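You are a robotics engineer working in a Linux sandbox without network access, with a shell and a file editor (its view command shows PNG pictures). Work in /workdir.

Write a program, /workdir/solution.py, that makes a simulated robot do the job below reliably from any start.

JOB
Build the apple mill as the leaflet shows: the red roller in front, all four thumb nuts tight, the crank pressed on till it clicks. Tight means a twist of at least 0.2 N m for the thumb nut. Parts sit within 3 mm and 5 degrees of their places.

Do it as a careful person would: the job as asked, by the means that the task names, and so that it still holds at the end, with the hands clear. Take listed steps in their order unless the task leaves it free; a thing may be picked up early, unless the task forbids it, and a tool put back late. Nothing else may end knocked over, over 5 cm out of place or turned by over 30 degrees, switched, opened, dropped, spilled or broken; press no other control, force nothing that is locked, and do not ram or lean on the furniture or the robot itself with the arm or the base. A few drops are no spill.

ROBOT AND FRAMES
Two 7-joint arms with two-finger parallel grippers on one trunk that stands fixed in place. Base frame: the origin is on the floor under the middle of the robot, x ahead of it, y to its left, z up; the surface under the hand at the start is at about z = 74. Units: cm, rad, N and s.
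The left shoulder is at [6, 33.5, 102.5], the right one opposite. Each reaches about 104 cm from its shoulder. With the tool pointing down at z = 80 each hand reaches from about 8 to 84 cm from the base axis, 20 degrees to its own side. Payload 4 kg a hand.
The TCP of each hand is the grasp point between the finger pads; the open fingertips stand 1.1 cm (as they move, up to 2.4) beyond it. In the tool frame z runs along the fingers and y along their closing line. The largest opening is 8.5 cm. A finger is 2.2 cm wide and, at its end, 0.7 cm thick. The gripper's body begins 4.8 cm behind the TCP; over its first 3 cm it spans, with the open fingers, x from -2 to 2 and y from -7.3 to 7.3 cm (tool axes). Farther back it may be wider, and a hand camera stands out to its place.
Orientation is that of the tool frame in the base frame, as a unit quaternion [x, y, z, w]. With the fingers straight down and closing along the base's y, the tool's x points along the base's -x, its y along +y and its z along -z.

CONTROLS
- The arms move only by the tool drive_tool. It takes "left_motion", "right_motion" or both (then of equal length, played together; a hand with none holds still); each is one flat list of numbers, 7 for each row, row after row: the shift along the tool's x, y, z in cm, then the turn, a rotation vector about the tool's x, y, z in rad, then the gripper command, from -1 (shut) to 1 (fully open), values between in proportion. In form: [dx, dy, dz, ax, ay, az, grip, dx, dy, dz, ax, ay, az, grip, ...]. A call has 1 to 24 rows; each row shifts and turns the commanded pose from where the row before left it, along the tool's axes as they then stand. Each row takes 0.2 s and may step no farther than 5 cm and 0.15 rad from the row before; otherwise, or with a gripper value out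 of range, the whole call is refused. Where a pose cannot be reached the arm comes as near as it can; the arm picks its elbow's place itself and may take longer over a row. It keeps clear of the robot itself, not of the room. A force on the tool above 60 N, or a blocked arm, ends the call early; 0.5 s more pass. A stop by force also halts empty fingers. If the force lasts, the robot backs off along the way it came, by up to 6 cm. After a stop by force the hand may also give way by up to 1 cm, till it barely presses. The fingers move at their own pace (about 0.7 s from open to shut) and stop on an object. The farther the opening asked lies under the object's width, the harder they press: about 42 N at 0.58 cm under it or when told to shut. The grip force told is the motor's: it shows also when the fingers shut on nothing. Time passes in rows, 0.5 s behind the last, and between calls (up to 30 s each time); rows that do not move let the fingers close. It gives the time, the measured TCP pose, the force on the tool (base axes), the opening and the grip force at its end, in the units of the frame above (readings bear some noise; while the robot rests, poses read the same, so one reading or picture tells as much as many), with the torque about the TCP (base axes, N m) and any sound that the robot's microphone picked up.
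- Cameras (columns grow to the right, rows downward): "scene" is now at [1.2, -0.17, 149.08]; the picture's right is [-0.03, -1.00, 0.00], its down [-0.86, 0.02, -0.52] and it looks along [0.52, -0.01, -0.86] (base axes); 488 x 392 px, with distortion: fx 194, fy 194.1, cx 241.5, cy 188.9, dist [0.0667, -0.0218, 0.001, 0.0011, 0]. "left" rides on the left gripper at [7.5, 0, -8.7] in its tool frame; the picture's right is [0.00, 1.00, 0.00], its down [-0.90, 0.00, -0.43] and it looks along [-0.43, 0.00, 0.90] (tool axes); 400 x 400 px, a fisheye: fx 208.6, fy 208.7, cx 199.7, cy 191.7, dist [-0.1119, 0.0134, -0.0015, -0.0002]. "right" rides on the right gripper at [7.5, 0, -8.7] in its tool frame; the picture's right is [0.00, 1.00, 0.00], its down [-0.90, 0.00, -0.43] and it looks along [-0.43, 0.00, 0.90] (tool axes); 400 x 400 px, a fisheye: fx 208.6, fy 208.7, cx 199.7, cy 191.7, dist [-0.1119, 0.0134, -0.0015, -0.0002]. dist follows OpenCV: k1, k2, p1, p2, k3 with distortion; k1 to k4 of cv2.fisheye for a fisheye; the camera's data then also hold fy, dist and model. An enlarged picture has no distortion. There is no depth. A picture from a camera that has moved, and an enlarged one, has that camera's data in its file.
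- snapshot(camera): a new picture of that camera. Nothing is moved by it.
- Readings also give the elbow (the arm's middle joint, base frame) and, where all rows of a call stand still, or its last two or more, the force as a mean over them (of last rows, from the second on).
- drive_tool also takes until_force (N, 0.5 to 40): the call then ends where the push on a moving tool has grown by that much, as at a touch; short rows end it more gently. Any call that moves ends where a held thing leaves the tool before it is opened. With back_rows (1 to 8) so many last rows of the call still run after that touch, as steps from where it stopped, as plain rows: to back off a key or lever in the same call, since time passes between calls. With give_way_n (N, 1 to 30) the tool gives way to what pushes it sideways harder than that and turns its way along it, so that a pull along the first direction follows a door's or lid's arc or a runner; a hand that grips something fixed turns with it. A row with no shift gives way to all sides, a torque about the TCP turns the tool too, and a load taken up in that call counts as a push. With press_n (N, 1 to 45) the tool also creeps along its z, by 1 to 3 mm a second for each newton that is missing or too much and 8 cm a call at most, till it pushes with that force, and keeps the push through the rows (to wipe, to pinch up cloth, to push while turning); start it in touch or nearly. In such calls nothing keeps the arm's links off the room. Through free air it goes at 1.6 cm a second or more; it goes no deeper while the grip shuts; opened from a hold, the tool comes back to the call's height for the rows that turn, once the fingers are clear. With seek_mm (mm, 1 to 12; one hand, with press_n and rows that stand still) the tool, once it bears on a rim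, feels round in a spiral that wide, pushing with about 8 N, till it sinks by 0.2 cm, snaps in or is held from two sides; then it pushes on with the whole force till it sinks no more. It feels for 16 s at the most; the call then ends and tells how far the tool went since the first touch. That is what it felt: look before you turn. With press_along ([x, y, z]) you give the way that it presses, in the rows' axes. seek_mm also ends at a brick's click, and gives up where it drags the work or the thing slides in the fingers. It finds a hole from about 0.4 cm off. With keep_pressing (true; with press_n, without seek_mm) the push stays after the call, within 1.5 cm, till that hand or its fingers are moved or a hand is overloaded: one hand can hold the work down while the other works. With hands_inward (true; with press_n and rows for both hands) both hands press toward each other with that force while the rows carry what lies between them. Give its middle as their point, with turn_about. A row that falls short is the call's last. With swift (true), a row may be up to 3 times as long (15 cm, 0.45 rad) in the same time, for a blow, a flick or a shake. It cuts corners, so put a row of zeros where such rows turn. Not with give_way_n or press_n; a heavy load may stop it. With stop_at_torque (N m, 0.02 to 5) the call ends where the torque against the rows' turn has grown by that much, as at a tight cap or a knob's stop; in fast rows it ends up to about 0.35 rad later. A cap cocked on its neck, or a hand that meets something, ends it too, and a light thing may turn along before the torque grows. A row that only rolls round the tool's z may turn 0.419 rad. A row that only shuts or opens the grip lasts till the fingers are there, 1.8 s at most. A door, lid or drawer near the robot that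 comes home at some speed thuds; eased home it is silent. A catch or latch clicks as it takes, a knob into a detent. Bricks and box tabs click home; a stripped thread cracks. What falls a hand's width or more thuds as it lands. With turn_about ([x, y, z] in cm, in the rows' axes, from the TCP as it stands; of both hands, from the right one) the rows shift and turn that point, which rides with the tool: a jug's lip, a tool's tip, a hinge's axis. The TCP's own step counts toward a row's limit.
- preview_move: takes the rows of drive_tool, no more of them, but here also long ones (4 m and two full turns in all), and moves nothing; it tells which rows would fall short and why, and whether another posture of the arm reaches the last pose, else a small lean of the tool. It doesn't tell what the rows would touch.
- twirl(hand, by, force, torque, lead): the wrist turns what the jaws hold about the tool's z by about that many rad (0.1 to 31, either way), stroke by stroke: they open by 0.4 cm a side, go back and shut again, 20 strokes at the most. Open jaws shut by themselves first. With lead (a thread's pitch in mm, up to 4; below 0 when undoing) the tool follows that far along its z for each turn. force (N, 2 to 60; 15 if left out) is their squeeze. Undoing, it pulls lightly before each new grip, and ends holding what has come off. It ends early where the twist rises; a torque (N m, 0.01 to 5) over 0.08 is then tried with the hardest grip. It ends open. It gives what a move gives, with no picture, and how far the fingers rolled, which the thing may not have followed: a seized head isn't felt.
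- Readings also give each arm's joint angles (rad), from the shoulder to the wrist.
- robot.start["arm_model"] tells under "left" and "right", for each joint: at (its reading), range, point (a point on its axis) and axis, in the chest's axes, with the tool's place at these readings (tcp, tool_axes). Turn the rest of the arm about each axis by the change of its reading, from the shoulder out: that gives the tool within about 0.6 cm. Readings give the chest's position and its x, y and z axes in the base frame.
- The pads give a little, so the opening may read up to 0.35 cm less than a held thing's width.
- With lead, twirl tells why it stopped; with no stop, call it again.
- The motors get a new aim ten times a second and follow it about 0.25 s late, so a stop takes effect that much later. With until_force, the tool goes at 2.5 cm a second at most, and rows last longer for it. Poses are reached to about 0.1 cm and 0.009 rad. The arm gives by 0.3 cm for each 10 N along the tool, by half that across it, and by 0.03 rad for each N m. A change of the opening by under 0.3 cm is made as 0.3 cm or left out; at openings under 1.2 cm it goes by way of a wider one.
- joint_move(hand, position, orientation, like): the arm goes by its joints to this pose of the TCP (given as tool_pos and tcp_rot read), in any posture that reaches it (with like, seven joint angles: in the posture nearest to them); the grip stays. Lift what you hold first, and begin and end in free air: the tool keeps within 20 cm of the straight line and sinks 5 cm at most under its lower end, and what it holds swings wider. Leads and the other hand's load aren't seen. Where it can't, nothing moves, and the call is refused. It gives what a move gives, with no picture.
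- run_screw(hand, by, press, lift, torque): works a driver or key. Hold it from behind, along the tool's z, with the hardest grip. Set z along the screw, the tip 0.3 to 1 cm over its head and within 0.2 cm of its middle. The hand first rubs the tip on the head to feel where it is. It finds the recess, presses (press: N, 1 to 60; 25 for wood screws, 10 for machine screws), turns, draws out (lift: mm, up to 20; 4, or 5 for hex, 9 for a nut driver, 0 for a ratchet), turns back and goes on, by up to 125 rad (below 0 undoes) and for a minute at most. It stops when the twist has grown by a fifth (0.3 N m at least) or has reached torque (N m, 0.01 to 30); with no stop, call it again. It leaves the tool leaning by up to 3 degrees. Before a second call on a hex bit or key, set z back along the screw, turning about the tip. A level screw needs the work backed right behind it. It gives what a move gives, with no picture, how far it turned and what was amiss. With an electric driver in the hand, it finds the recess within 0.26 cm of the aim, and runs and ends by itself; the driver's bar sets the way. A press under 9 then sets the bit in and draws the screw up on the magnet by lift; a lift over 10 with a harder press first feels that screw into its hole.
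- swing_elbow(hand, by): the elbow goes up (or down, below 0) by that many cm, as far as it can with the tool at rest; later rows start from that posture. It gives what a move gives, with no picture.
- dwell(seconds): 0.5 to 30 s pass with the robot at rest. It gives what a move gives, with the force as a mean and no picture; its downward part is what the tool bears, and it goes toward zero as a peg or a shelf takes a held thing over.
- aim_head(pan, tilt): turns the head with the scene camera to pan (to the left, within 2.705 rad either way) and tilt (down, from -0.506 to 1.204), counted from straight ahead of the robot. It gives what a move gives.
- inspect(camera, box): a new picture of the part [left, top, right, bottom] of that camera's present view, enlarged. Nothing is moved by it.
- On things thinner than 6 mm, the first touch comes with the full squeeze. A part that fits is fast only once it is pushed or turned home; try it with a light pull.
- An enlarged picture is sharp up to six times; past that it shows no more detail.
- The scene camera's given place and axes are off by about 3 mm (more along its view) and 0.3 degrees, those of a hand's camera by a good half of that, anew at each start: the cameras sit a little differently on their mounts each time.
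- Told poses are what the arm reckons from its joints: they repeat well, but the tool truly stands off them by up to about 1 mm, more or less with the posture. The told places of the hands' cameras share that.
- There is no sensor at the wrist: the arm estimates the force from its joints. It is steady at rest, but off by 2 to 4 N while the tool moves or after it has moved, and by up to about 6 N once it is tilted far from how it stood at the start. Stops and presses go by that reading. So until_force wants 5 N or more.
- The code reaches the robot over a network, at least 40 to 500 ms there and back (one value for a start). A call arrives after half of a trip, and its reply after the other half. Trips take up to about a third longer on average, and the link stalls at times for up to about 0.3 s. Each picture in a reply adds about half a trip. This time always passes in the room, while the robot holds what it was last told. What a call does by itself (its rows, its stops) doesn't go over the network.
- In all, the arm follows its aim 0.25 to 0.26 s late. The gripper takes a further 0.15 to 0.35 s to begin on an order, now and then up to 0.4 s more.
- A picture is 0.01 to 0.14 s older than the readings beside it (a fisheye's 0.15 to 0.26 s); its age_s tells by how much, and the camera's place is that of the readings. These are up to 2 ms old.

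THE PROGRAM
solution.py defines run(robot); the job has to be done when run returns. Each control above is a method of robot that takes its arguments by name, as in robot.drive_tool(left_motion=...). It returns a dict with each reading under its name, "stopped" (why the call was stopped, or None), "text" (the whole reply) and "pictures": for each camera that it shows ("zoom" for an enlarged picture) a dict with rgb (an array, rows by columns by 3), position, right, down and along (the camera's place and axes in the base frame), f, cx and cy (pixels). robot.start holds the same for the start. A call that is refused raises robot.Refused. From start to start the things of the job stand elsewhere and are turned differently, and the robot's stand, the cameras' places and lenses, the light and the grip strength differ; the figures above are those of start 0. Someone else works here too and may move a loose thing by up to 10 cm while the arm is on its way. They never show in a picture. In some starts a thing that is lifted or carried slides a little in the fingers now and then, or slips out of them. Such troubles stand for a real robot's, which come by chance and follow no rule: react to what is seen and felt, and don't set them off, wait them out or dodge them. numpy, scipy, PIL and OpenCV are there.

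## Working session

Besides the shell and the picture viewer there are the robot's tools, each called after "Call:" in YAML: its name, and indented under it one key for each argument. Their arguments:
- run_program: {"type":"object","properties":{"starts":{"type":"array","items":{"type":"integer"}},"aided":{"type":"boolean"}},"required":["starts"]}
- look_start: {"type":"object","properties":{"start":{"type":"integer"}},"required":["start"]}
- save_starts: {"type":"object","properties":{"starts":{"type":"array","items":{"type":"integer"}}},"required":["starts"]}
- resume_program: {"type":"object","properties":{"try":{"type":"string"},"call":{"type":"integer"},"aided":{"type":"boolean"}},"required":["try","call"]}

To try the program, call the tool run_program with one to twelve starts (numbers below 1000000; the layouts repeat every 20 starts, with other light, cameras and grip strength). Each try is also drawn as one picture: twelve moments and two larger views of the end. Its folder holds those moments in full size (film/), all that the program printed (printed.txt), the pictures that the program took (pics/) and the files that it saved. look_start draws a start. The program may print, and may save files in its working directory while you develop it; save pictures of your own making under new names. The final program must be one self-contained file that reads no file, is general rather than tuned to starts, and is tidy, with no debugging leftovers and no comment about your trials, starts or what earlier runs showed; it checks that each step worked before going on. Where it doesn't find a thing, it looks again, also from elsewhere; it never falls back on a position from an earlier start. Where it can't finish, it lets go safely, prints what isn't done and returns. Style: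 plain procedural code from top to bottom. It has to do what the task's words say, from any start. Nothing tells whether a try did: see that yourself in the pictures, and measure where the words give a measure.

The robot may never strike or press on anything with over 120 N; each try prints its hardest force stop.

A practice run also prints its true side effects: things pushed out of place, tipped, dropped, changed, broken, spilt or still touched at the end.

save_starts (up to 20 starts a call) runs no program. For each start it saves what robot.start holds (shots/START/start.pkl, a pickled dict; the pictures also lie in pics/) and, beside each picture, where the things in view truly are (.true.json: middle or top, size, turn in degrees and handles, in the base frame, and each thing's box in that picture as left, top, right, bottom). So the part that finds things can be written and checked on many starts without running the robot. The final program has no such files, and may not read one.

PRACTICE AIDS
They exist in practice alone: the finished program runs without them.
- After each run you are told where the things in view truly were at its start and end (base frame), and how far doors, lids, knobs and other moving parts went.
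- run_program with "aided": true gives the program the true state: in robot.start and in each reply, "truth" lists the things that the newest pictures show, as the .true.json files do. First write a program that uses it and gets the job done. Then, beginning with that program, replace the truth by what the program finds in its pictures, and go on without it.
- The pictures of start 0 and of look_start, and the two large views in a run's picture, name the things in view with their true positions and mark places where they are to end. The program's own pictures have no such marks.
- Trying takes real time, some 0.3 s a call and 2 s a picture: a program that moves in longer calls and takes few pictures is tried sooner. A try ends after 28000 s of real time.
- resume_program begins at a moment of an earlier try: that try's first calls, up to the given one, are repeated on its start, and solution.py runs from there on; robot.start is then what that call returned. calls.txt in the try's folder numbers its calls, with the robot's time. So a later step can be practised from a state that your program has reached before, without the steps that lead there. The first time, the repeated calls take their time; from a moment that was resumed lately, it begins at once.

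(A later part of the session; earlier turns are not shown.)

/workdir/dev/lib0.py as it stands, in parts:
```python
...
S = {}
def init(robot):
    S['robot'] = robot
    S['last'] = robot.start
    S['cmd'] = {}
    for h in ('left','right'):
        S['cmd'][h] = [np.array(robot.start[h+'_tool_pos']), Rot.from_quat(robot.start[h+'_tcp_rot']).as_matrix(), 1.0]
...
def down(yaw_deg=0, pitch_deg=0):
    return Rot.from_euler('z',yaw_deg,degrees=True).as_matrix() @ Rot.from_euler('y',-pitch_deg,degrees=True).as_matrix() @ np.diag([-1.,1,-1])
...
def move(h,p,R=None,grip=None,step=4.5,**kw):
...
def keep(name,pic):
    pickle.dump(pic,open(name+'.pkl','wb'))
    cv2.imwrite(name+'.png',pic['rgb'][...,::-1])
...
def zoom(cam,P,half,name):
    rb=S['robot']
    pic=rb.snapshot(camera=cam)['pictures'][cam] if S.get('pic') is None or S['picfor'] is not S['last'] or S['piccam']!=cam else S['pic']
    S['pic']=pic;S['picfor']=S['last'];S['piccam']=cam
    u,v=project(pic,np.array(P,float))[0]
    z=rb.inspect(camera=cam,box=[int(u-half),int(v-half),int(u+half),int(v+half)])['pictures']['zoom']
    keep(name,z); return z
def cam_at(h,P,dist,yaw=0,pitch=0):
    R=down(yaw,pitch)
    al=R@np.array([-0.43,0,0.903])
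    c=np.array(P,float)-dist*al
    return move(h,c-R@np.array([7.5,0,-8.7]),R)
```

```bash
mkdir -p /workdir/src; cd /workdir; cat > src/10_geometry.py <<'EOF'
# ---------------------------------------------------------------- poses and cameras

def pose(p=(0, 0, 0), yaw=0.0, pitch=0.0, roll=0.0):
    """A 4 x 4 pose from a place and turns in degrees about z, then y, then x."""
    T = np.eye(4)
    T[:3, :3] = Rotation.from_euler("ZYX", [yaw, pitch, roll], degrees=True).as_matrix()
    T[:3, 3] = p
    return T


def small_move(v):
    """The pose of a shift v[:3] and a rotation vector v[3:]."""
    T = np.eye(4)
    T[:3, :3] = Rotation.from_rotvec(v[3:]).as_matrix()
    T[:3, 3] = v[:3]
    return T


def as_move(T):
    return np.r_[T[:3, 3], Rotation.from_matrix(T[:3, :3]).as_rotvec()]


def carry(T, points):
    return np.asarray(points, float) @ T[:3, :3].T + T[:3, 3]


def shifted(T, by):
    return pose(by) @ T


def unit(v):
    v = np.asarray(v, float)
    return v / np.maximum(norm(v, axis=-1, keepdims=True), 1e-9)


def yaw_of(T):
    return np.degrees(np.arctan2(T[1, 0], T[0, 0]))


def view_of(picture):
    """A picture with its lens, its camera's pose and a smoothed copy for finding edges."""
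    u, _, vt = np.linalg.svd(np.column_stack([picture[k] for k in ("right", "down", "along")]))
    T = pose(picture["position"])
    T[:3, :3] = u @ vt
    image = cv2.GaussianBlur(picture["rgb"].astype(np.float32), (0, 0), 0.8)
    return dict(picture, T=T, image=image)


def project(view, points):
    x, y, z = carry(inv(view["T"]), np.atleast_2d(points)).T
    if view.get("model") == "fisheye":
        r = np.hypot(x, y) + 1e-9
        angle = np.minimum(np.arctan2(r, z), 1.5)
        bent = angle * np.polyval(np.r_[view["dist"][::-1], 1], angle ** 2) / r
        a, b = x * bent, y * bent
    else:
        a, b = x / np.maximum(z, 0.05), y / np.maximum(z, 0.05)
        if "dist" in view:
            r2 = np.minimum(a * a + b * b, 3.0)
            bent = 1 + view["dist"][0] * r2 + view["dist"][1] * r2 ** 2
            a, b = a * bent, b * bent
    return np.column_stack([view["cx"] + view["f"] * a, view["cy"] + view.get("fy", view["f"]) * b])


def in_picture(view, pixels, margin=2):
    rows, columns = view["rgb"].shape[:2]
    return np.all((pixels >= margin) & (pixels <= [columns - 1 - margin, rows - 1 - margin]), axis=-1)


def colours_at(image, pixels):
    flat = pixels.reshape(-1, pixels.shape[-2], 2).astype(np.float32)
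    got = cv2.remap(image, flat[..., 0], flat[..., 1], cv2.INTER_LINEAR, borderMode=cv2.BORDER_REPLICATE)
    return got.reshape(pixels.shape[:-1] + image.shape[2:])
EOF
cat > src/20_shapes.py <<'EOF'
# ---------------------------------------------------------------- shapes

def new_shape(spacing):
    """Edge points with their directions, round rods, and the convex solids that hide them."""
    return dict(spacing=spacing, edges=np.zeros((0, 6)), rods=np.zeros((0, 7)), solids=[])


def spread(a, b, spacing):
    n = int(norm(np.subtract(b, a)) / spacing + 0.6137) or 1
    return np.asarray(a) + np.outer((np.arange(n) + 0.5) / n, np.subtract(b, a))


def add_line(shape, a, b):
    points = spread(a, b, shape["spacing"])
    along = np.tile(unit(np.subtract(b, a)), (len(points), 1))
    shape["edges"] = np.vstack([shape["edges"], np.hstack([points, along])])


def add_loop(shape, corners):
    for a, b in zip(corners, np.roll(corners, -1, axis=0)):
        add_line(shape, a, b)


def rectangle(x0, x1, y0, y1, z):
    return np.array([[x0, y0, z], [x1, y0, z], [x1, y1, z], [x0, y1, z]], float)


def circle(middle, axis, radius, n):
    u = unit(np.cross(axis, [0.48, 0.6, 0.64]))
    angles = np.arange(n) * 2 * np.pi / n
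    return middle + radius * (np.outer(np.cos(angles), u) + np.outer(np.sin(angles), np.cross(unit(axis), u)))


def add_ring(shape, middle, axis, radius):
    points = circle(middle, axis, radius, max(12, int(6.2832 * radius / shape["spacing"])))
    along = unit(np.cross(axis, points - middle))
    shape["edges"] = np.vstack([shape["edges"], np.hstack([points, along])])


def add_solid(shape, corners):
    planes = ConvexHull(corners).equations
    shape["solids"].append(planes[np.unique(planes.round(4) + 0.0, axis=0, return_index=True)[1]])


def add_prism(shape, foot, top, lines=True):
    add_solid(shape, np.vstack([foot, top]))
    if lines:
        add_loop(shape, foot)
        add_loop(shape, top)
        for a, b in zip(foot, top):
            add_line(shape, a, b)


def add_box(shape, x0, x1, y0, y1, z0, z1, lines=True):
    add_prism(shape, rectangle(x0, x1, y0, y1, z0), rectangle(x0, x1, y0, y1, z1), lines)


def add_rod(shape, a, b, radius, rings=(True, True)):
    axis = unit(np.subtract(b, a))
    points = spread(a, b, shape["spacing"])
    shape["rods"] = np.vstack([shape["rods"], np.hstack([points, np.tile(np.r_[axis, radius], (len(points), 1))])])
    add_solid(shape, np.vstack([circle(end, axis, radius, 12) for end in (a, b)]))
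    for end, wanted in zip((a, b), rings):
        if wanted:
            add_ring(shape, np.array(end, float), axis, radius)


def outline(shape, eye):
    """Edge points and directions of a shape as seen from eye, in the shape's own axes."""
    at, axis, radius = shape["rods"][:, :3], shape["rods"][:, 3:6], shape["rods"][:, 6:]
    side = unit(np.cross(axis, eye - at)) * radius
    edges = np.vstack([shape["edges"], np.hstack([at + side, axis]), np.hstack([at - side, axis])])
    return edges[:, :3], edges[:, 3:]


def hidden(shape, T, eye, points):
    """Which points the shape at pose T hides from eye."""
    eye, points = carry(inv(T), eye), carry(inv(T), points)
    out = np.zeros(len(points), bool)
    for planes in shape["solids"]:
        height = points @ planes[:, :3].T + planes[:, 3] + 0.012
        rate = (eye - points) @ planes[:, :3].T
        cross = -height / np.where(np.abs(rate) < 1e-9, 1e-9, rate)
        enter = np.where(rate < 0, cross, 0).max(axis=1)
        leave = np.where(rate >= 0, cross, 1).min(axis=1)
        out |= np.maximum(enter, 0) < np.minimum(leave, 1)
    return out
EOF
cat > dev/v.py <<'EOF'
import numpy as np, cv2, pickle, json, glob, os, sys
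from numpy.linalg import norm, inv
from scipy.spatial import ConvexHull
from scipy.spatial.transform import Rotation
np.set_printoptions(precision=3,suppress=True,linewidth=160)
for f in ['10_geometry','20_shapes']: exec(open(f'/workdir/src/{f}.py').read())
def load(f): return pickle.load(open(f,'rb'))
def edge_offsets(view,px,nrm,reach):
    steps=np.arange(-reach-1,reach+1.01,0.5)
    tang=nrm[:,::-1]*[1,-1]
    prof=sum(colours_at(view['image'],px[:,None]+steps[None,:,None]*nrm[:,None]+k*tang[:,None]) for k in (-1.5,0,1.5))/3
    g=norm(prof[:,2:]-prof[:,:-2],axis=2); steps=steps[1:-1]
    peak=(g[:,1:-1]>=g[:,:-2])&(g[:,1:-1]>g[:,2:])&(g[:,1:-1]>3)
    w=np.where(peak,np.sqrt(g[:,1:-1])*np.exp(-(steps[1:-1]/reach)**2),0)
    k=w.argmax(1)+1; i=np.arange(len(k))
    a,b,c=g[i,k-1],g[i,k],g[i,k+1]
    return steps[k]+0.25*(a-c)/np.minimum(a-2*b+c,-1e-6), np.where(w.max(1)>0,b,0)
def draw(view,items,sc=2,others=()):
    im=cv2.resize(view['rgb'][...,::-1],None,fx=sc,fy=sc,interpolation=cv2.INTER_CUBIC)
    eye=view['T'][:3,3]
    for sh,T in items:
        P,D=outline(sh,carry(inv(T),eye)); P=carry(T,P)
        h=np.zeros(len(P),bool)
        for s2,T2 in list(items)+list(others): h|=hidden(s2,T2,eye,P)
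        for u,v in (project(view,P[~h])+.5)*sc-.5:
            if abs(u)<1e4 and abs(v)<1e4: cv2.circle(im,(int(round(u*8)),int(round(v*8))),7,(255,0,255),-1,cv2.LINE_AA,3)
    return im
def fit_params(make,par,free,views,reaches=(6,4,3,2,2,2),camfree=0.03):
    """make(par)->(shape,T); per-view small camera corrections are allowed"""
    par=dict(par); views=[dict(v) for v in views]; cams=np.zeros((len(views),6)); T0=[v['T'] for v in views]
    for reach in reaches:
        sh,T=make(par); pert=[make({**par,k:par[k]+1e-4}) for k in free]
        J=[];r=[];W=[]
        for vi,v in enumerate(views):
            eye=v['T'][:3,3]
            P,D=outline(sh,carry(inv(T),eye)); P=carry(T,P); D=D@T[:3,:3].T
            px=project(v,P); t=unit(project(v,P+.01*D)-px); n=t[:,::-1]*[1,-1]
            ok=~hidden(sh,T,eye,P)&in_picture(v,px,4)
            off,s=edge_offsets(v,px[ok],n[ok],reach)
            Jv=np.zeros((ok.sum(),len(free)+6*len(views)))
            for j,(s2,T2) in enumerate(pert):
                P2=carry(T2,outline(s2,carry(inv(T2),eye))[0])
                Jv[:,j]=((project(v,P2[ok])-px[ok])*n[ok]).sum(1)/1e-4
            for j in range(6):
                v2=dict(v,T=v['T']@small_move(np.eye(6)[j]*1e-4))
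                Jv[:,len(free)+6*vi+j]=((project(v2,P[ok])-px[ok])*n[ok]).sum(1)/1e-4
            J.append(Jv);r.append(off);W.append(s/(s+10))
        J=np.vstack(J);r=np.concatenate(r);W=np.concatenate(W)
        pr=np.r_[np.full(len(free),1.0),np.tile(np.r_[[1/camfree**2]*3,[1/(camfree/30)**2]*3],len(views))]*5
        x0=np.r_[np.zeros(len(free)),cams.ravel()]
        x=np.zeros(J.shape[1])
        for it in range(6):
            w=W/(1+((r-J@x)/(reach/3))**2)**2
            H=J.T@(J*w[:,None])+np.diag(pr); x=np.linalg.solve(H,J.T@(w*r)-pr*x0)
        for j,k in enumerate(free): par[k]+=x[j]
        cams+=x[len(free):].reshape(-1,6)
        for v,t0,c in zip(views,T0,cams): v['T']=t0@small_move(c)
    e=(r-J@x)[W>0]
    print('n',len(r),'found',len(e),'med',np.median(abs(e)).round(2),{k:round(float(par[k]),3) for k in free})
    return par,views
EOF
cat > dev/fit1.py <<'EOF'
from v import *
d='/workdir/runs/004_start0/'
V=lambda *ns:[view_of(load(d+n+'.pkl')) for n in ns]
def frame(p):
    s=new_shape(0.3); g=type('o',(),p)
    add_box(s,-g.px,g.px,-g.py,g.py,g.z0,g.pz)
    add_box(s,g.s0,g.s1,-g.wi,g.wi,g.pz,g.sz)
    for k in (-1,1):
        add_box(s,-g.wx,g.wx,*sorted([k*g.wi,k*g.wo]),g.pz,g.wz)
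        for j in (-1,1):
            add_loop(s,rectangle(j*g.kx-g.ka,j*g.kx+g.ka,k*g.ky-g.kb,k*g.ky+g.kb,g.wz))
            add_rod(s,(j*g.sx,k*g.sy,g.wz),(j*g.sx,k*g.sy,g.bz),g.br)
            add_rod(s,(j*g.sx,k*g.sy,g.bz),(j*g.sx,k*g.sy,g.tz),g.tr,(False,False))
            add_ring(s,np.array((j*g.sx,k*g.sy,g.tz+.15)),(0,0,1),g.tr2)
    return s,pose((g.X,g.Y,g.Z),g.yaw)
p=dict(X=48.93,Y=2.95,Z=74,yaw=0,z0=0,px=9,py=9.75,pz=.6,s0=6.6,s1=7.5,sz=3.4,wi=5.2,wo=7.7,wx=7.5,wz=10.95,kx=2.45,ky=6.45,ka=1.3,kb=.9,sx=6.25,sy=6.45,bz=12,br=.8,tz=13.8,tr=.3,tr2=.2)
p,vs=fit_params(frame,p,[k for k in p if k not in('z0',)],V('f_top','f_front','f_left','f_right','r_end2'),(6,6,4,4,3,2,2,2))
cv2.imwrite('/workdir/pics/a.png',np.vstack([np.hstack([draw(v,[frame(p)])[::-1,::-1] for v in vs[i:i+2]]) for i in (1,3)]))
EOF
cd dev; python3 fit1.py
```

```text
n 5227 found 4427 med 0.26 {'X': 48.928, 'Y': 3.02, 'Z': 74.689, 'yaw': 0.007, 'px': 8.933, 'py': 9.949, 'pz': 0.018, 's0': 6.655, 's1': 6.655, 'sz': 3.153, 'wi': 5.097, 'wo': 7.701, 'wx': 7.534, 'wz': 10.257, 'kx': 2.599, 'ky': 6.4, 'ka': 1.241, 'kb': 0.843, 'sx': 6.194, 'sy': 6.395, 'bz': 11.513, 'br': 0.777, 'tz': 13.323, 'tr': 0.309, 'tr2': 0.207}
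```

View /workdir/pics/a.png

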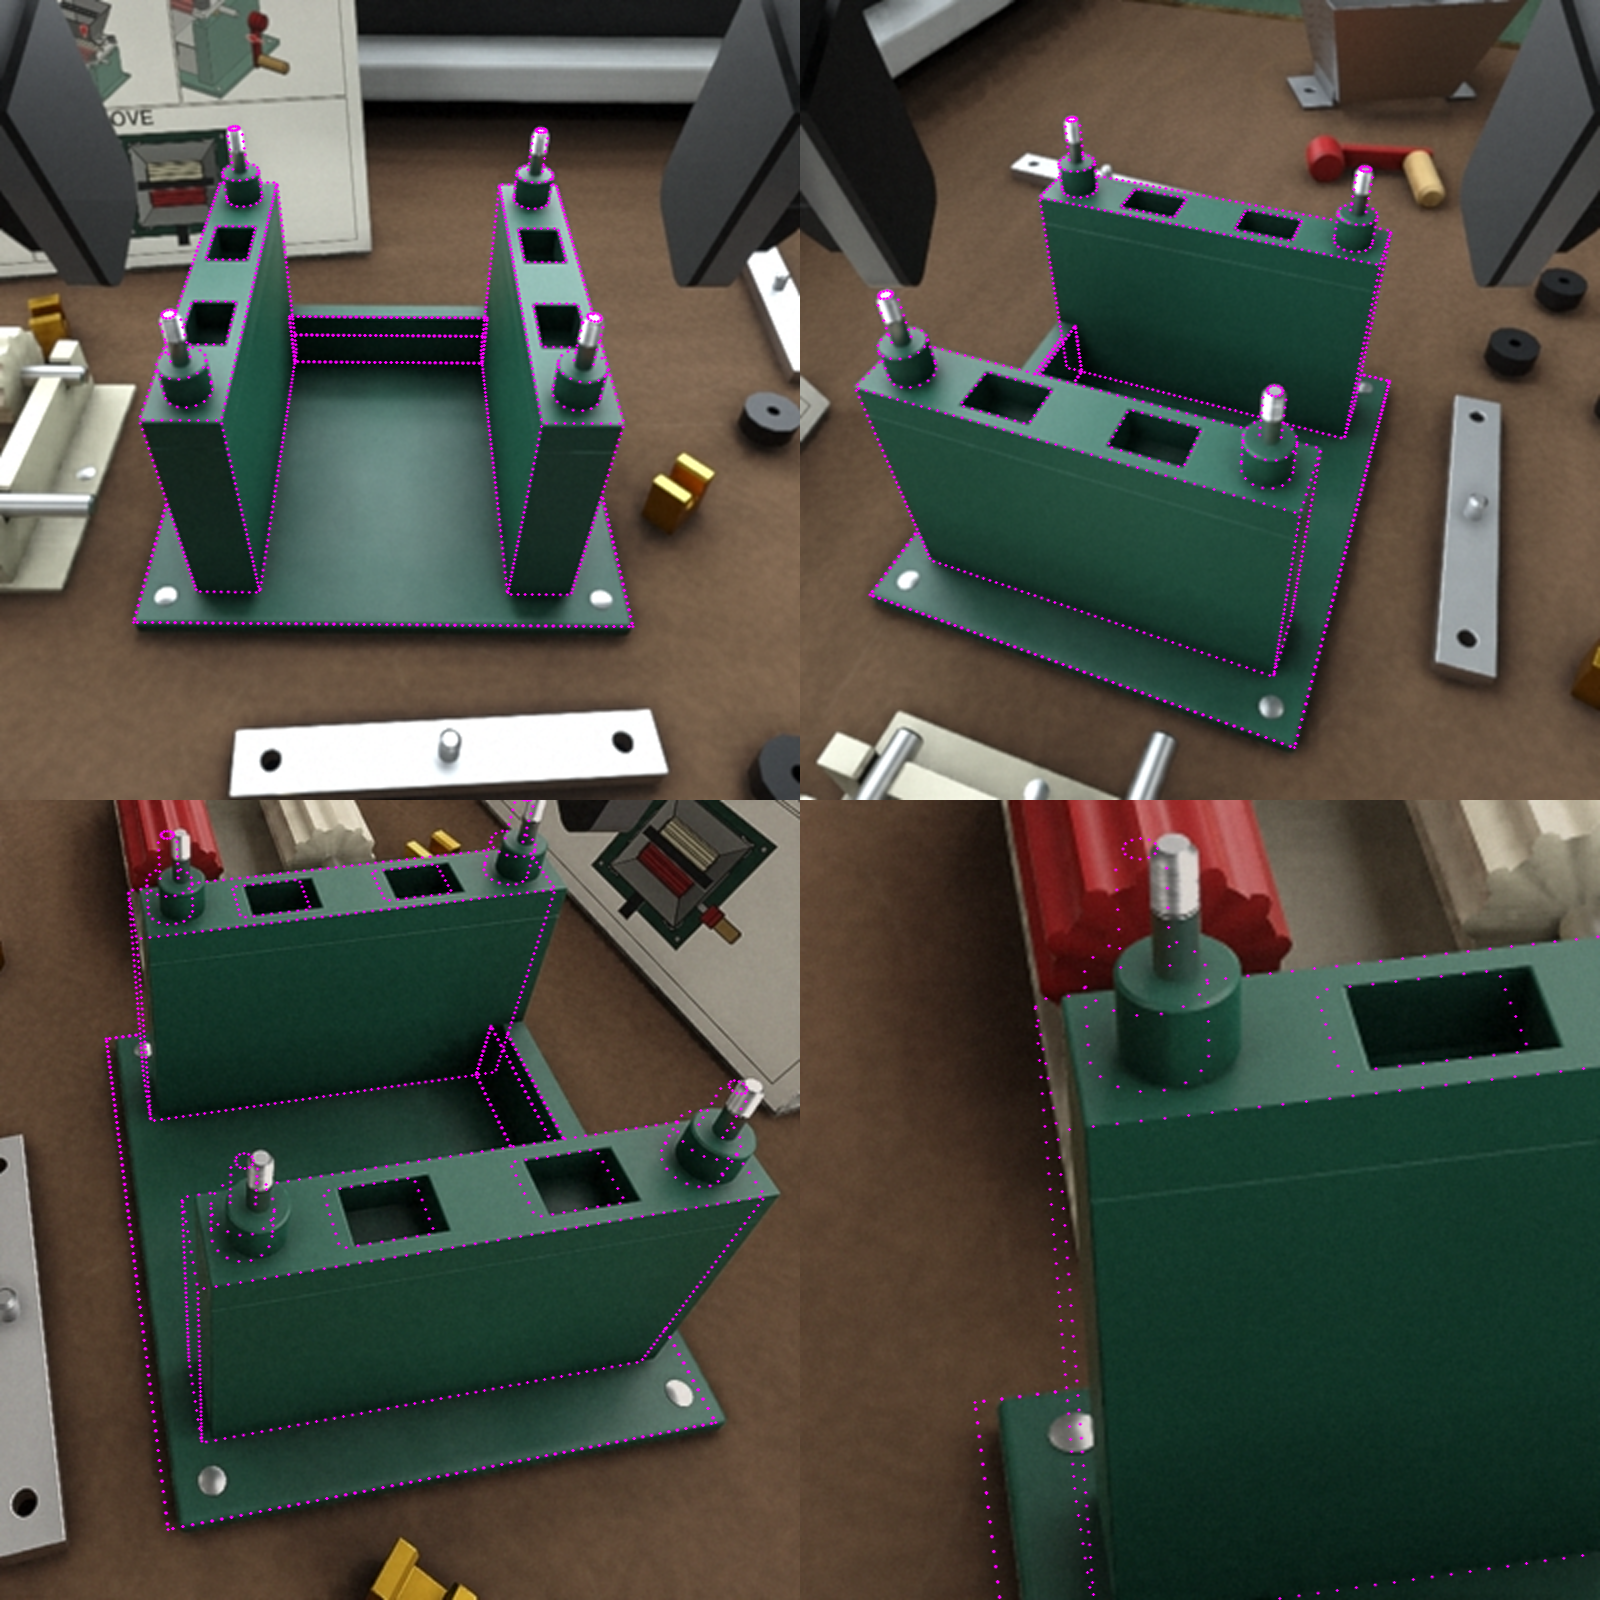

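```bash
cd /workdir; cat > dev/fit2.py <<'EOF'
from v import *
d='/workdir/runs/004_start0/'
V=lambda *ns:[view_of(load(d+n+'.pkl')) for n in ns]
O=lambda p:type('o',(),p)
outs=[]
def go(make,p,fixed,views,reaches=(8,6,4,4,3,2,2,2),show=1,**k):
    p,vs=fit_params(make,p,[q for q in p if q not in fixed],views,reaches,**k)
    outs.extend(draw(v,[make(p)],1.3)[::-1,::-1] for v in vs[:show]); return p
def block(p):
    g=O(p); s=new_shape(0.1)
    prof=[(-g.a,0),(g.a,0),(g.a,g.h),(g.c,g.h),(g.s,g.h-g.ch),(g.s,g.f),(-g.s,g.f),(-g.s,g.h-g.ch),(-g.c,g.h),(-g.a,g.h)]
    A=np.array([(x,-g.b,z) for x,z in prof]);B=A*[1,-1,1]
    add_loop(s,A);add_loop(s,B)
    for a,b in zip(A,B): add_line(s,a,b)
    for idx in ([0,1,5,6],):
        add_box(s,-g.a,g.a,-g.b,g.b,0,g.f,False)
    for k in (-1,1):
        add_solid(s,[(k*x,y,z) for y in (-g.b,g.b) for x,z in [(g.a,0),(g.a,g.h),(g.c,g.h),(g.s,g.h-g.ch),(g.s,0)]])
    return s,pose((g.X,g.Y,g.Z),g.yaw)
go(block,dict(X=33.85,Y=18.7,Z=74,yaw=157-90,a=1.2,b=.8,h=2.6,c=.6,s=.45,ch=.2,f=1.6),['Z'],V('b0','r_top'),(14,10,8,6,4,3,2,2))
def roller(p):
    g=O(p); s=new_shape(0.25)
    for x,y1 in ((0,g.y1),(g.dx,g.y0)):
        add_rod(s,(x,-g.L,0),(x,g.L,0),g.R)
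        add_rod(s,(x,g.L,0),(x,g.y0,0),g.r,(0,1)); add_rod(s,(x,-g.L,0),(x,-y1,0),g.r,(0,1))
    return s,pose((g.X,g.Y,g.Z),g.yaw)
go(roller,dict(X=43.95,Y=25.5,Z=77.1,yaw=0,L=4.8,R=2.3,r=.4,y0=7.8,y1=10.5,dx=7.8),[],V('r_top','r_front','r_end'),show=2)
def rr(a,b,r,z):
    return np.array([(sx*(a-r)+r*np.cos(t),sy*(b-r)+r*np.sin(t),z) for (sx,sy),t0 in zip([(1,1),(-1,1),(-1,-1),(1,-1)],np.arange(4)*np.pi/2) for t in t0+np.arange(3)*np.pi/4])
def pan(p):
    g=O(p); s=new_shape(0.25)
    top=rr(g.a,g.b,g.r,g.h); foot=rr(g.a0,g.b0,g.r,0)
    add_prism(s,foot,top,False); add_loop(s,top);add_loop(s,foot); add_loop(s,rr(g.a-g.t,g.b-g.t,g.r-g.t,g.h))
    add_box(s,-g.L,-g.a,-g.w,g.w,g.z0,g.z1)
    return s,pose((g.X,g.Y,g.Z),g.yaw)
go(pan,dict(X=40.6,Y=48.45,Z=74,yaw=172,a=6.5,b=4.8,a0=6.5,b0=4.8,r=.8,h=4.9,t=.2,L=11,w=1,z0=3,z1=4.5),['Z','a0','b0'],V('p_side','p_top'),show=2)
def hopper(p):
    g=O(p); s=new_shape(0.25)
    add_prism(s,rectangle(-g.a0,g.a0,-g.b0,g.b0,g.z0),rectangle(-g.a,g.a,-g.b,g.b,g.h))
    add_loop(s,rectangle(-g.a+g.t,g.a-g.t,-g.b+g.t,g.b-g.t,g.h))
    add_loop(s,rectangle(-g.w,g.w,-g.L,g.L,g.hz))
    for k in (-1,1):
        add_loop(s,rectangle(-g.fa,g.fa,k*g.f0,k*g.f1,g.fz)); add_ring(s,np.array((0,k*g.hy,g.fz)),(0,0,1),g.hr)
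    return s,pose((g.X,g.Y,g.Z),g.yaw)
go(hopper,dict(X=47.2,Y=-45.1,Z=74,yaw=28-90+180,a=7.1,b=7.4,h=9.6,a0=3,b0=5,z0=1,t=.15,w=.7,L=6.8,hz=9.5,fa=2.95,f0=5.2,f1=7.6,fz=.3,hy=6.4,hr=.5),['Z'],V('h_side','h_side2','h_top'),show=3,camfree=.15)
def bar(p):
    g=O(p); s=new_shape(0.2)
    add_box(s,-g.a,g.a,-g.b,g.b,0,g.h); add_rod(s,(0,0,g.h),(0,0,g.ph),g.pr)
    for k in (-1,1): add_ring(s,np.array((k*g.hx,0,g.h)),(0,0,1),g.hr)
    return s,pose((g.X,g.Y,g.Z),g.yaw)
go(bar,dict(X=35.0,Y=.6,Z=74,yaw=93,a=7.5,b=1.1,h=.8,ph=2,pr=.35,hx=6.2,hr=.38),['Z'],V('f_left','f_front','f_top'))
def nut(p):
    g=O(p); s=new_shape(0.1)
    t=np.arange(12)*np.pi/6; c=np.c_[np.cos(t),np.sin(t),0*t]*g.R
    add_prism(s,c+[0,0,g.z0],c+[0,0,g.h]); add_ring(s,np.array((0,0,g.h)),(0,0,1),g.r)
    return s,pose((g.X,g.Y,g.Z),g.yaw)
go(nut,dict(X=34.2,Y=-11.35,Z=74,yaw=-112,R=1.35,z0=.4,h=1.7,r=.33),['Z'],V('n0'),(20,14,10,8,6,4,3,2,2))
def crank(p):
    g=O(p); s=new_shape(0.15)
    add_rod(s,(0,0,0),(0,-g.hl,0),g.R); add_ring(s,np.zeros(3),(0,1,0),g.r)
    add_box(s,g.a0,g.a1,-g.t1,-g.t0,-g.w,g.w); add_rod(s,(g.hx,-g.t1,0),(g.hx,-g.L,0),g.hr)
    return s,pose((g.X,g.Y,g.Z),g.yaw,g.pitch,g.roll)
go(crank,dict(X=49.0,Y=-29.9,Z=75.3,yaw=-161,pitch=3,roll=0,hl=2.3,R=1.3,r=.45,a0=1.1,a1=8.1,t0=0,t1=.7,w=.8,hx=7,L=6,hr=.9),[],V('c_top','c_side','c_side2'),(20,14,10,8,6,4,3,2,2),show=3,camfree=.2)
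while len(outs)%4: outs.append(outs[0]*0)
cv2.imwrite('/workdir/pics/a.png',np.vstack([np.hstack(outs[i:i+4]) for i in range(0,len(outs),4)]))
EOF
cd dev; python3 fit2.py
```

```text
n 597 found 567 med 0.23 {'X': 33.8, 'Y': 18.66, 'yaw': 66.527, 'a': 1.182, 'b': 0.775, 'h': 2.586, 'c': 0.68, 's': 0.54, 'ch': 0.154, 'f': 1.39}
n 865 found 824 med 0.33 {'X': 43.934, 'Y': 25.444, 'Z': 76.98, 'yaw': 0.08, 'L': 4.753, 'R': 2.334, 'r': 0.477, 'y0': 7.699, 'y1': 10.333, 'dx': 7.882}
n 863 found 861 med 0.14 {'X': 40.614, 'Y': 48.461, 'yaw': 171.93, 'a': 6.489, 'b': 4.779, 'r': 0.652, 'h': 4.794, 't': 0.0, 'L': 10.963, 'w': 0.965, 'z0': 2.755, 'z1': 4.341}
n 1717 found 1682 med 0.05 {'X': 47.088, 'Y': -44.891, 'yaw': 118.22, 'a': 7.042, 'b': 7.43, 'h': 9.454, 'a0': 3.919, 'b0': 5.036, 'z0': 0.832, 't': 0.001, 'w': 0.682, 'L': 6.878, 'hz': 9.346, 'fa': 3.001, 'f0': 5.417, 'f1': 7.667, 'fz': 0.429, 'hy': 6.296, 'hr': 0.501}
n 870 found 782 med 0.21 {'X': 35.04, 'Y': 0.573, 'yaw': 93.339, 'a': 7.512, 'b': 1.115, 'h': 0.82, 'ph': 1.849, 'pr': 0.394, 'hx': 6.208, 'hr': 0.335}
n 220 found 177 med 0.11 {'X': 34.234, 'Y': -11.475, 'yaw': -112.437, 'R': 1.352, 'z0': 0.454, 'h': 1.66, 'r': 0.33}
n 1113 found 1060 med 0.18 {'X': 48.827, 'Y': -29.596, 'Z': 75.342, 'yaw': -160.662, 'pitch': 2.982, 'roll': 0.101, 'hl': 2.179, 'R': 1.293, 'r': 0.669, 'a0': 1.156, 'a1': 7.936, 't0': 0.023, 't1': 0.75, 'w': 0.715, 'hx': 6.864, 'L': 5.682, 'hr': 0.95}
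```

View /workdir/pics/a.png

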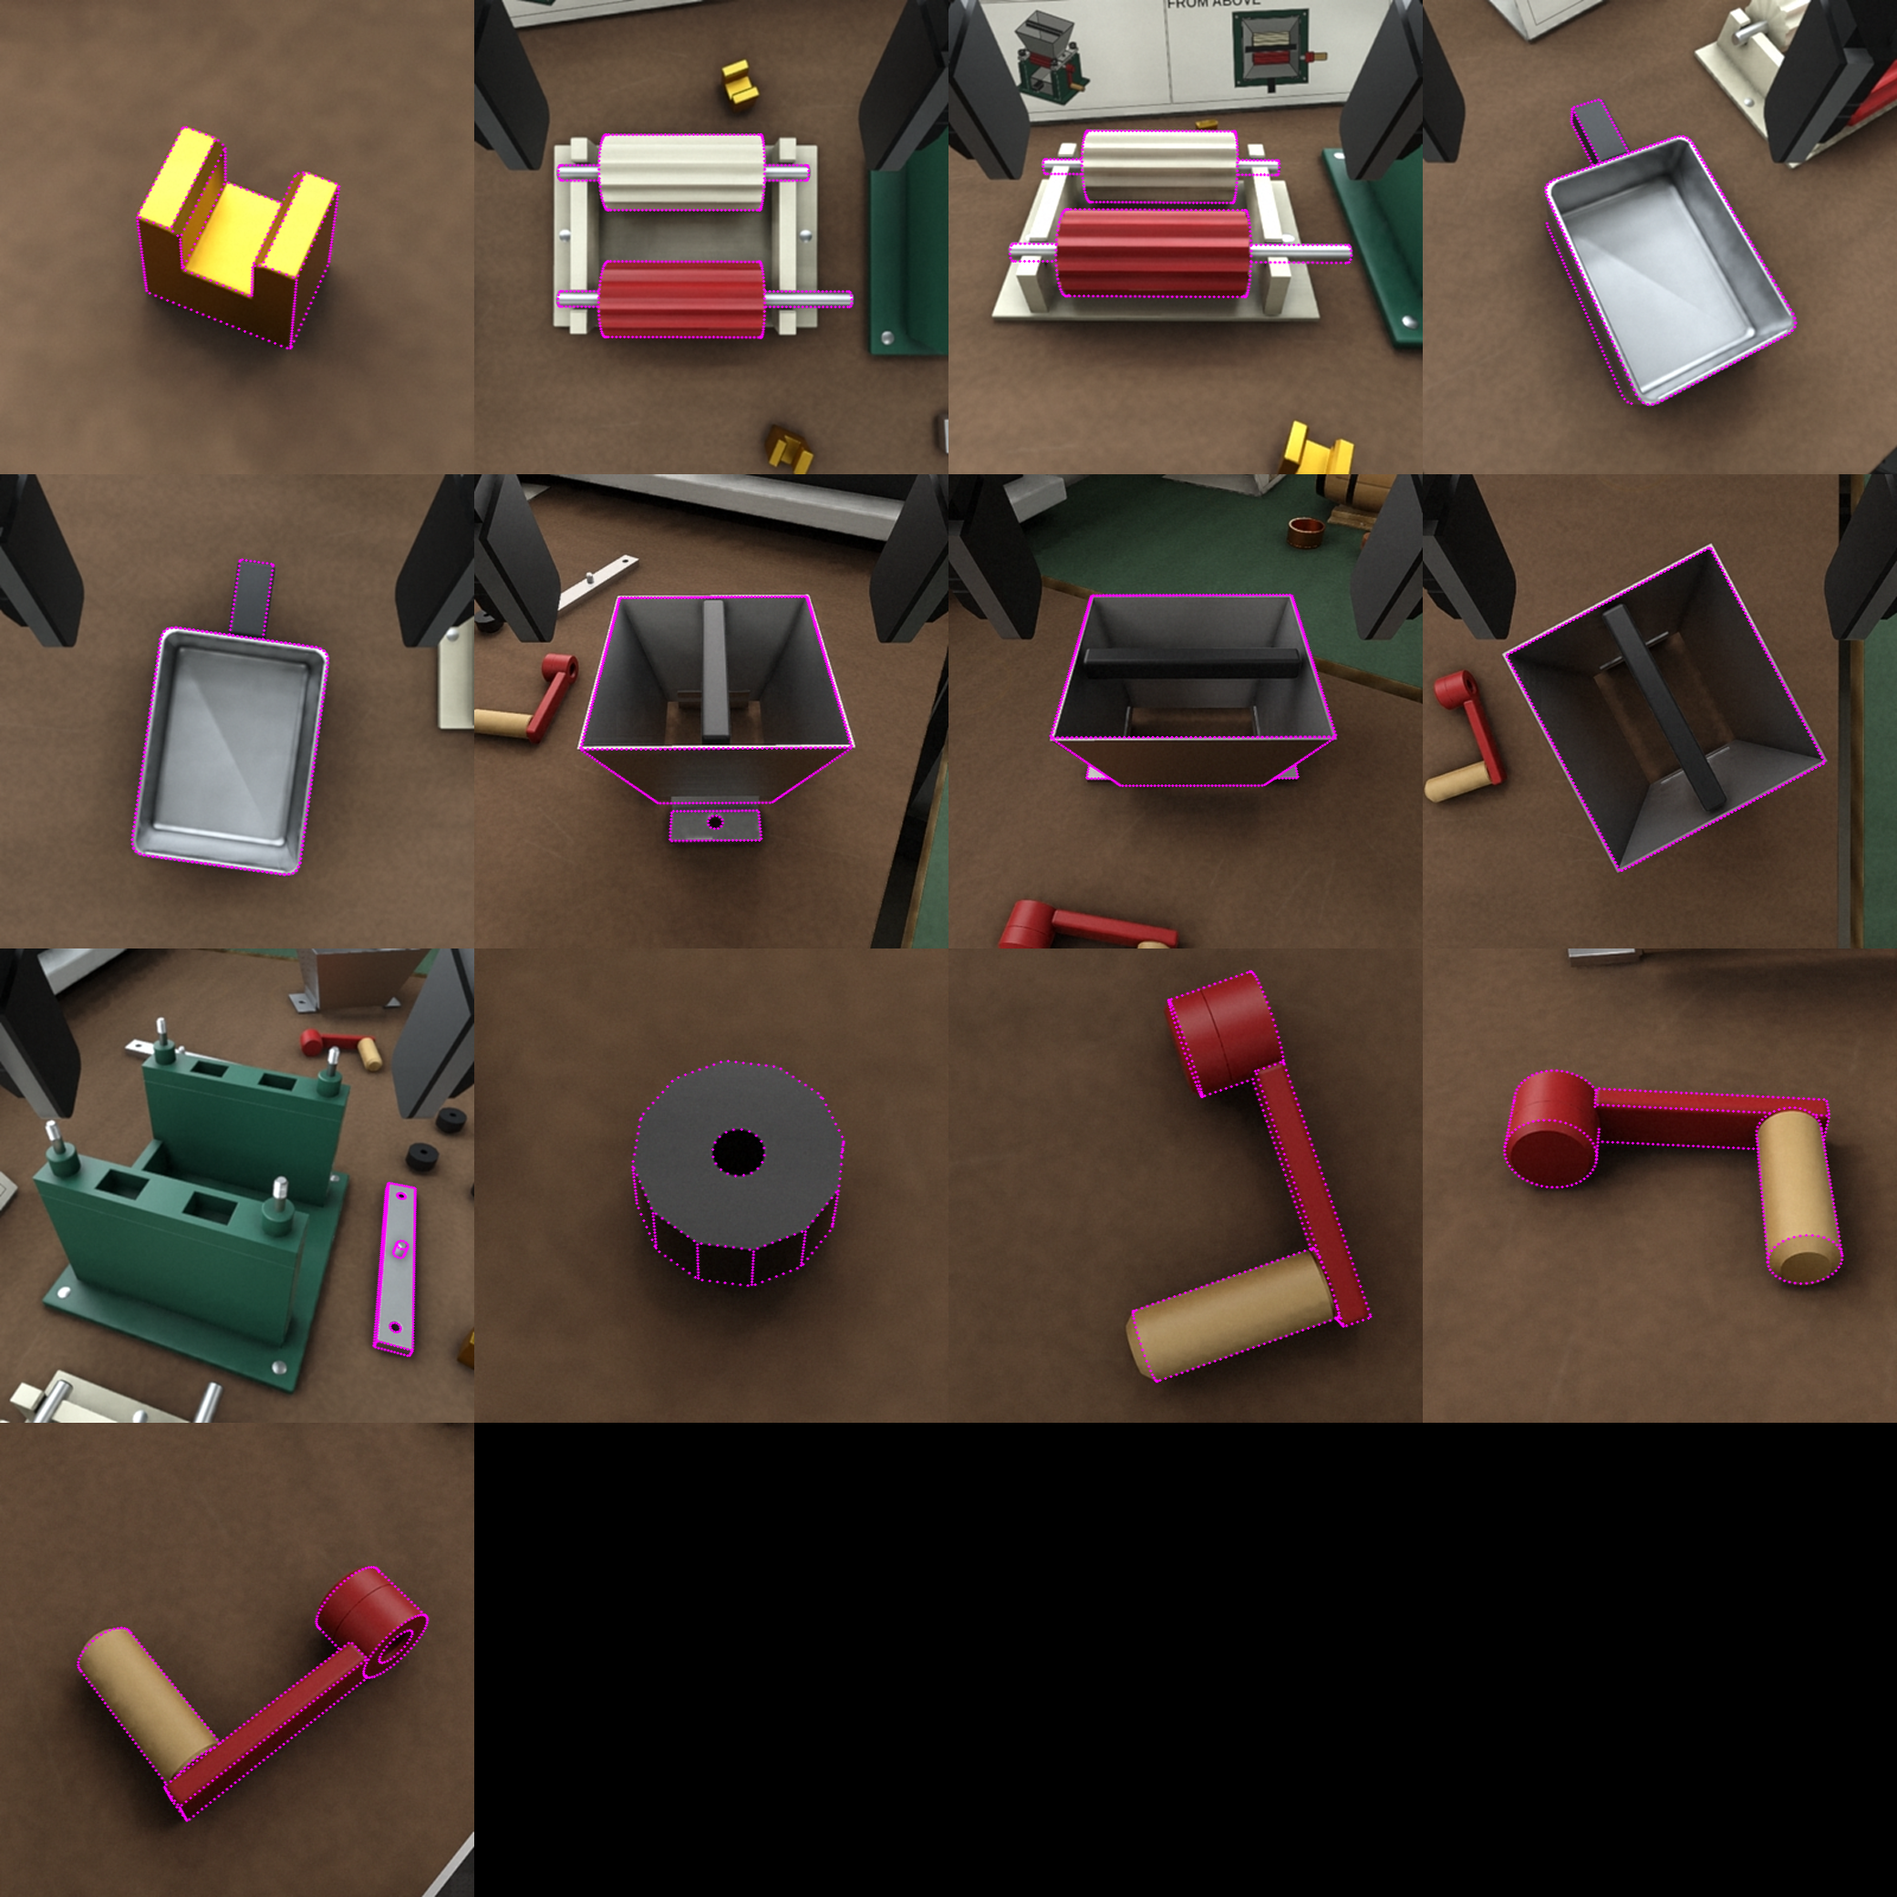

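```bash
cd /workdir; cat dev/lib0.py > solution.py; cat >> solution.py <<'EOF'
import time
def go(h,p,yaw,pitch=0,grip=None):
    return move(h,p,down(yaw,pitch),grip)
def rec(h,P,half,name):
    z=zoom(h,P,half,name); z['tool']=pose(h); z['gap']=S['last'][h+'_finger_gap']; z['q']=S['last'][h+'_joint angles']; keep(name,z)
def run(robot):
    init(robot)
    go('right',[42,-25,105],0)
    go('left',[42,12,118],0)
    r=robot.preview_move(left_motion=[0,0,10,0,0,0,1, 0,0,0,0,0,2.0,1, -60,0,0,0,0,0,1]); print({k:v for k,v in r.items()})
    r=robot.preview_move(left_motion=[0,0,10,0,0,0,1, 0,0,0,0,0,-2.0,1]); print({k:v for k,v in r.items()})
    go('left',[42,12,118],-45,30)
    go('left',[42,5,116],-90,60)
    keep('wide0',robot.snapshot(camera='left')['pictures']['left'])
    rec('left',[40,-25,112],60,'g_side')
    go('right',[42,-25,105],-90)
    keep('wide1',robot.snapshot(camera='left')['pictures']['left'])
    rec('left',[42,-25,112],60,'g_front')
    for g in (1,0.3,-0.3,-0.7,-1):
        r=robot.drive_tool(right_motion=[0,0,0,0,0,0,g]); S['last']=r; print(g,r['t'],r['right_finger_gap'])
        rec('left',[42,-25,108],36,'g_%.1f'%g)
        z=robot.inspect(camera='right',box=[100,140,300,340])['pictures']['zoom']; z['tool']=pose('right'); z['gap']=r['right_finger_gap']; keep('own_%.1f'%g,z)
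    go('left',[42,12,118],-45,30)
    go('left',[42,12,118],0,0)
    go('right',[35,-45,110],0,0,1)
    F=[49,3,82]
    for h,sg in (('left',1),('right',-1)):
        for i,(yaw,pitch,dist) in enumerate([(0,0,30),(0,-20,26),(45,0,30),(90,0,30),(90,-20,28),(135,-10,30),(180,-15,30),(225,-10,30),(270,0,30),(270,15,30)]):
            cam_at(h,F,dist,sg*yaw,pitch); rec(h,F,95,'cal_%s%d'%(h,i))
        for yaw in (180,90): go(h,[45,sg*10,110],sg*yaw)
        if h=='left': go(h,[35,45,110],60)
    target=np.array([47,-3,95.]);R=down(-90)
    for k in range(3):
        for i in range(4):
            r=move('right',target,R); print('   err',np.round(pose('right')[0]-target,3),np.round(Rot.from_matrix(R.T@pose('right')[1]).as_rotvec(),4))
        target=target+[3,2,-1]
EOF
```

```text
(no output)
```

Call:
run_program:
  starts: [0]

```text
start 0: the program ran to its end; ended at 102 s after 113 calls; force stops 0; side effects: none; picture: runs/005_start0/film.png
truly, at the start (base frame, cm): pulp pan middle [42.9, 48.1, 76.5], turned 82.0 degrees; bearing block middle [29.3, 6.8, 75.3], turned 75.0 degrees; bearing block middle [57.8, 21.9, 75.3], turned 111.0 degrees; bearing block middle [33.9, 18.7, 75.3], turned 157.0 degrees; bearing block middle [46.3, -10.2, 75.3], turned -137.0 degrees; drive roller middle [44.1, 24.1, 77.1], turned 180.0 degrees; idle roller middle [51.9, 25.5, 77.1], turned 0.0 degrees; clamp bar middle [35.1, 0.6, 75.0], turned -177.0 degrees; clamp bar middle [62.5, -20.5, 75.0], turned 86.0 degrees; apple hopper middle [47.2, -44.7, 78.8], turned -152.0 degrees; thumb nut middle [34.2, -11.1, 74.8], turned -112.0 degrees; thumb nut middle [31.8, -17.9, 74.8], turned -103.0 degrees; thumb nut middle [51.3, -16.1, 74.8], turned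 -105.0 degrees; thumb nut middle [28.5, -8.7, 74.8], turned -78.0 degrees; mill crank middle [44.7, -27.7, 75.1], turned -161.0 degrees; mill leaflet middle [73.5, 26.4, 87.3], turned -82.0 degrees
truly, at the end (base frame, cm): pulp pan middle [42.9, 48.1, 76.5], turned 82.0 degrees; bearing block middle [29.3, 6.8, 75.3], turned 75.0 degrees; bearing block middle [57.8, 21.9, 75.3], turned 111.0 degrees; bearing block middle [33.9, 18.7, 75.3], turned 157.0 degrees; bearing block middle [46.3, -10.2, 75.3], turned -137.0 degrees; drive roller middle [44.1, 24.1, 77.1], turned 180.0 degrees; idle roller middle [51.9, 25.5, 77.1], turned 0.0 degrees; clamp bar middle [35.1, 0.6, 75.0], turned -177.0 degrees; clamp bar middle [62.5, -20.5, 75.0], turned 86.0 degrees; apple hopper middle [47.2, -44.7, 78.8], turned -152.0 degrees; thumb nut middle [34.2, -11.1, 74.8], turned -112.0 degrees; thumb nut middle [31.8, -17.9, 74.8], turned -103.0 degrees; thumb nut middle [51.3, -16.1, 74.8], turned -105.0 degrees; thumb nut middle [28.5, -8.7, 74.8], turned -78.0 degrees; mill crank middle [44.7, -27.7, 75.1], turned -161.0 degrees; mill leaflet middle [73.5, 26.4, 87.3], turned -82.0 degrees
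> [45.04, 10.08, 110.01] [0.8, -0.9, -2.2] []
move left [ 35  45 110] -> [34.87, 45.06, 110.07] [-0.4, 0.2, 0.7] []
move right [ 43.6    3.   100.39] -> [43.53, 3.02, 100.2] [0.9, -0.3, -0.6] []
move right [50.6   3.   97.15] -> [50.58, 2.98, 97.14] [0.9, -1.5, 0.0] []
move right [ 45.18   6.82 100.39] -> [45.21, 6.82, 100.35] [2.1, 0.0, 0.8] []
move right [ 49.     8.4  100.39] -> [48.99, 8.45, 100.38] [2.0, 1.6, -0.4] []
move right [49.    1.59 99.14] -> [49.02, 1.58, 99.14] [1.1, 0.4, -1.5] []
move right [ 50.5    4.5  101.05] -> [50.49, 4.48, 101.0] [2.1, -1.1, 0.2] []
move right [ 49.46   3.   101.16] -> [49.44, 3.03, 101.12] [1.0, 1.4, -0.3] []
move right [ 50.5    1.5  101.05] -> [50.51, 1.49, 101.14] [2.0, -0.7, 0.4] []
move right [ 49.    -2.4  100.39] -> [49.04, -2.39, 100.35] [2.4, 0.1, -2.1] []
move right [49.   -6.98 98.37] -> [48.94, -6.91, 98.44] [1.5, -0.9, -1.7] []
move right [ 45 -10 110] -> [45.03, -10.13, 109.95] [0.9, -0.5, 0.5] []
move right [ 45 -10 110] -> [45.0, -9.99, 109.91] [1.4, 0.5, -0.5] []
move right [47. -3. 95.] -> [47.03, -3.1, 94.94] [2.0, -0.8, -0.3] []
   err [ 0.03 -0.1  -0.06] [ 0.0014 -0.0042  0.0057]
move right [47. -3. 95.] -> [47.05, -2.97, 95.08] [1.7, -0.9, -0.4] []
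   err [0.05 0.03 0.08] [ 0.     -0.0028  0.0057]
move right [47. -3. 95.] -> [47.04, -3.02, 95.0] [1.7, -1.0, 0.0] []
   err [ 0.04 -0.02  0.  ] [-0.      0.0057 -0.0028]
move right [47. -3. 95.] -> [46.94, -3.0, 94.99] [2.3, -0.6, 0.6] []
   err [-0.06  0.   -0.01] [ 0.     -0.0028 -0.0028]
move right [50. -1. 94.] -> [50.01, -0.93, 93.96] [3.2, -0.2, -1.1] []
   err [ 0.01  0.07 -0.04] [ 0.0014 -0.0042 -0.0028]
move right [50. -1. 94.] -> [50.01, -1.03, 94.01] [2.7, -0.1, -1.1] []
   err [ 0.01 -0.03  0.01] [-0.      0.0057  0.0057]
move right [50. -1. 94.] -> [50.02, -1.01, 94.01] [3.1, 0.0, -1.2] []
   err [ 0.02 -0.01  0.01] [ 0.     -0.0028 -0.0028]
move right [50. -1. 94.] -> [50.02, -1.0, 94.02] [3.1, 0.1, -1.3] []
   err [0.02 0.   0.02] [ 0.     -0.0028 -0.0028]
move right [53.  1. 93.] -> [52.92, 1.05, 93.05] [1.5, -0.3, -0.6] []
   err [-0.08  0.05  0.05] [-0.0014  0.0042  0.    ]
move right [53.  1. 93.] -> [53.07, 0.9, 92.99] [1.2, -0.1, -0.6] []
   err [ 0.07 -0.1  -0.01] [-0.0028  0.0057  0.0014]
move right [53.  1. 93.] -> [52.95, 1.02, 92.96] [1.3, 1.0, -0.4] []
   err [-0.05  0.02 -0.04] [-0.0014 -0.0042  0.0028]
move right [53.  1. 93.] -> [53.02, 1.04, 93.0] [1.6, 1.4, -0.9] []
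   err [0.02 0.04 0.  ] [-0.0014 -0.0042  0.0028]
```

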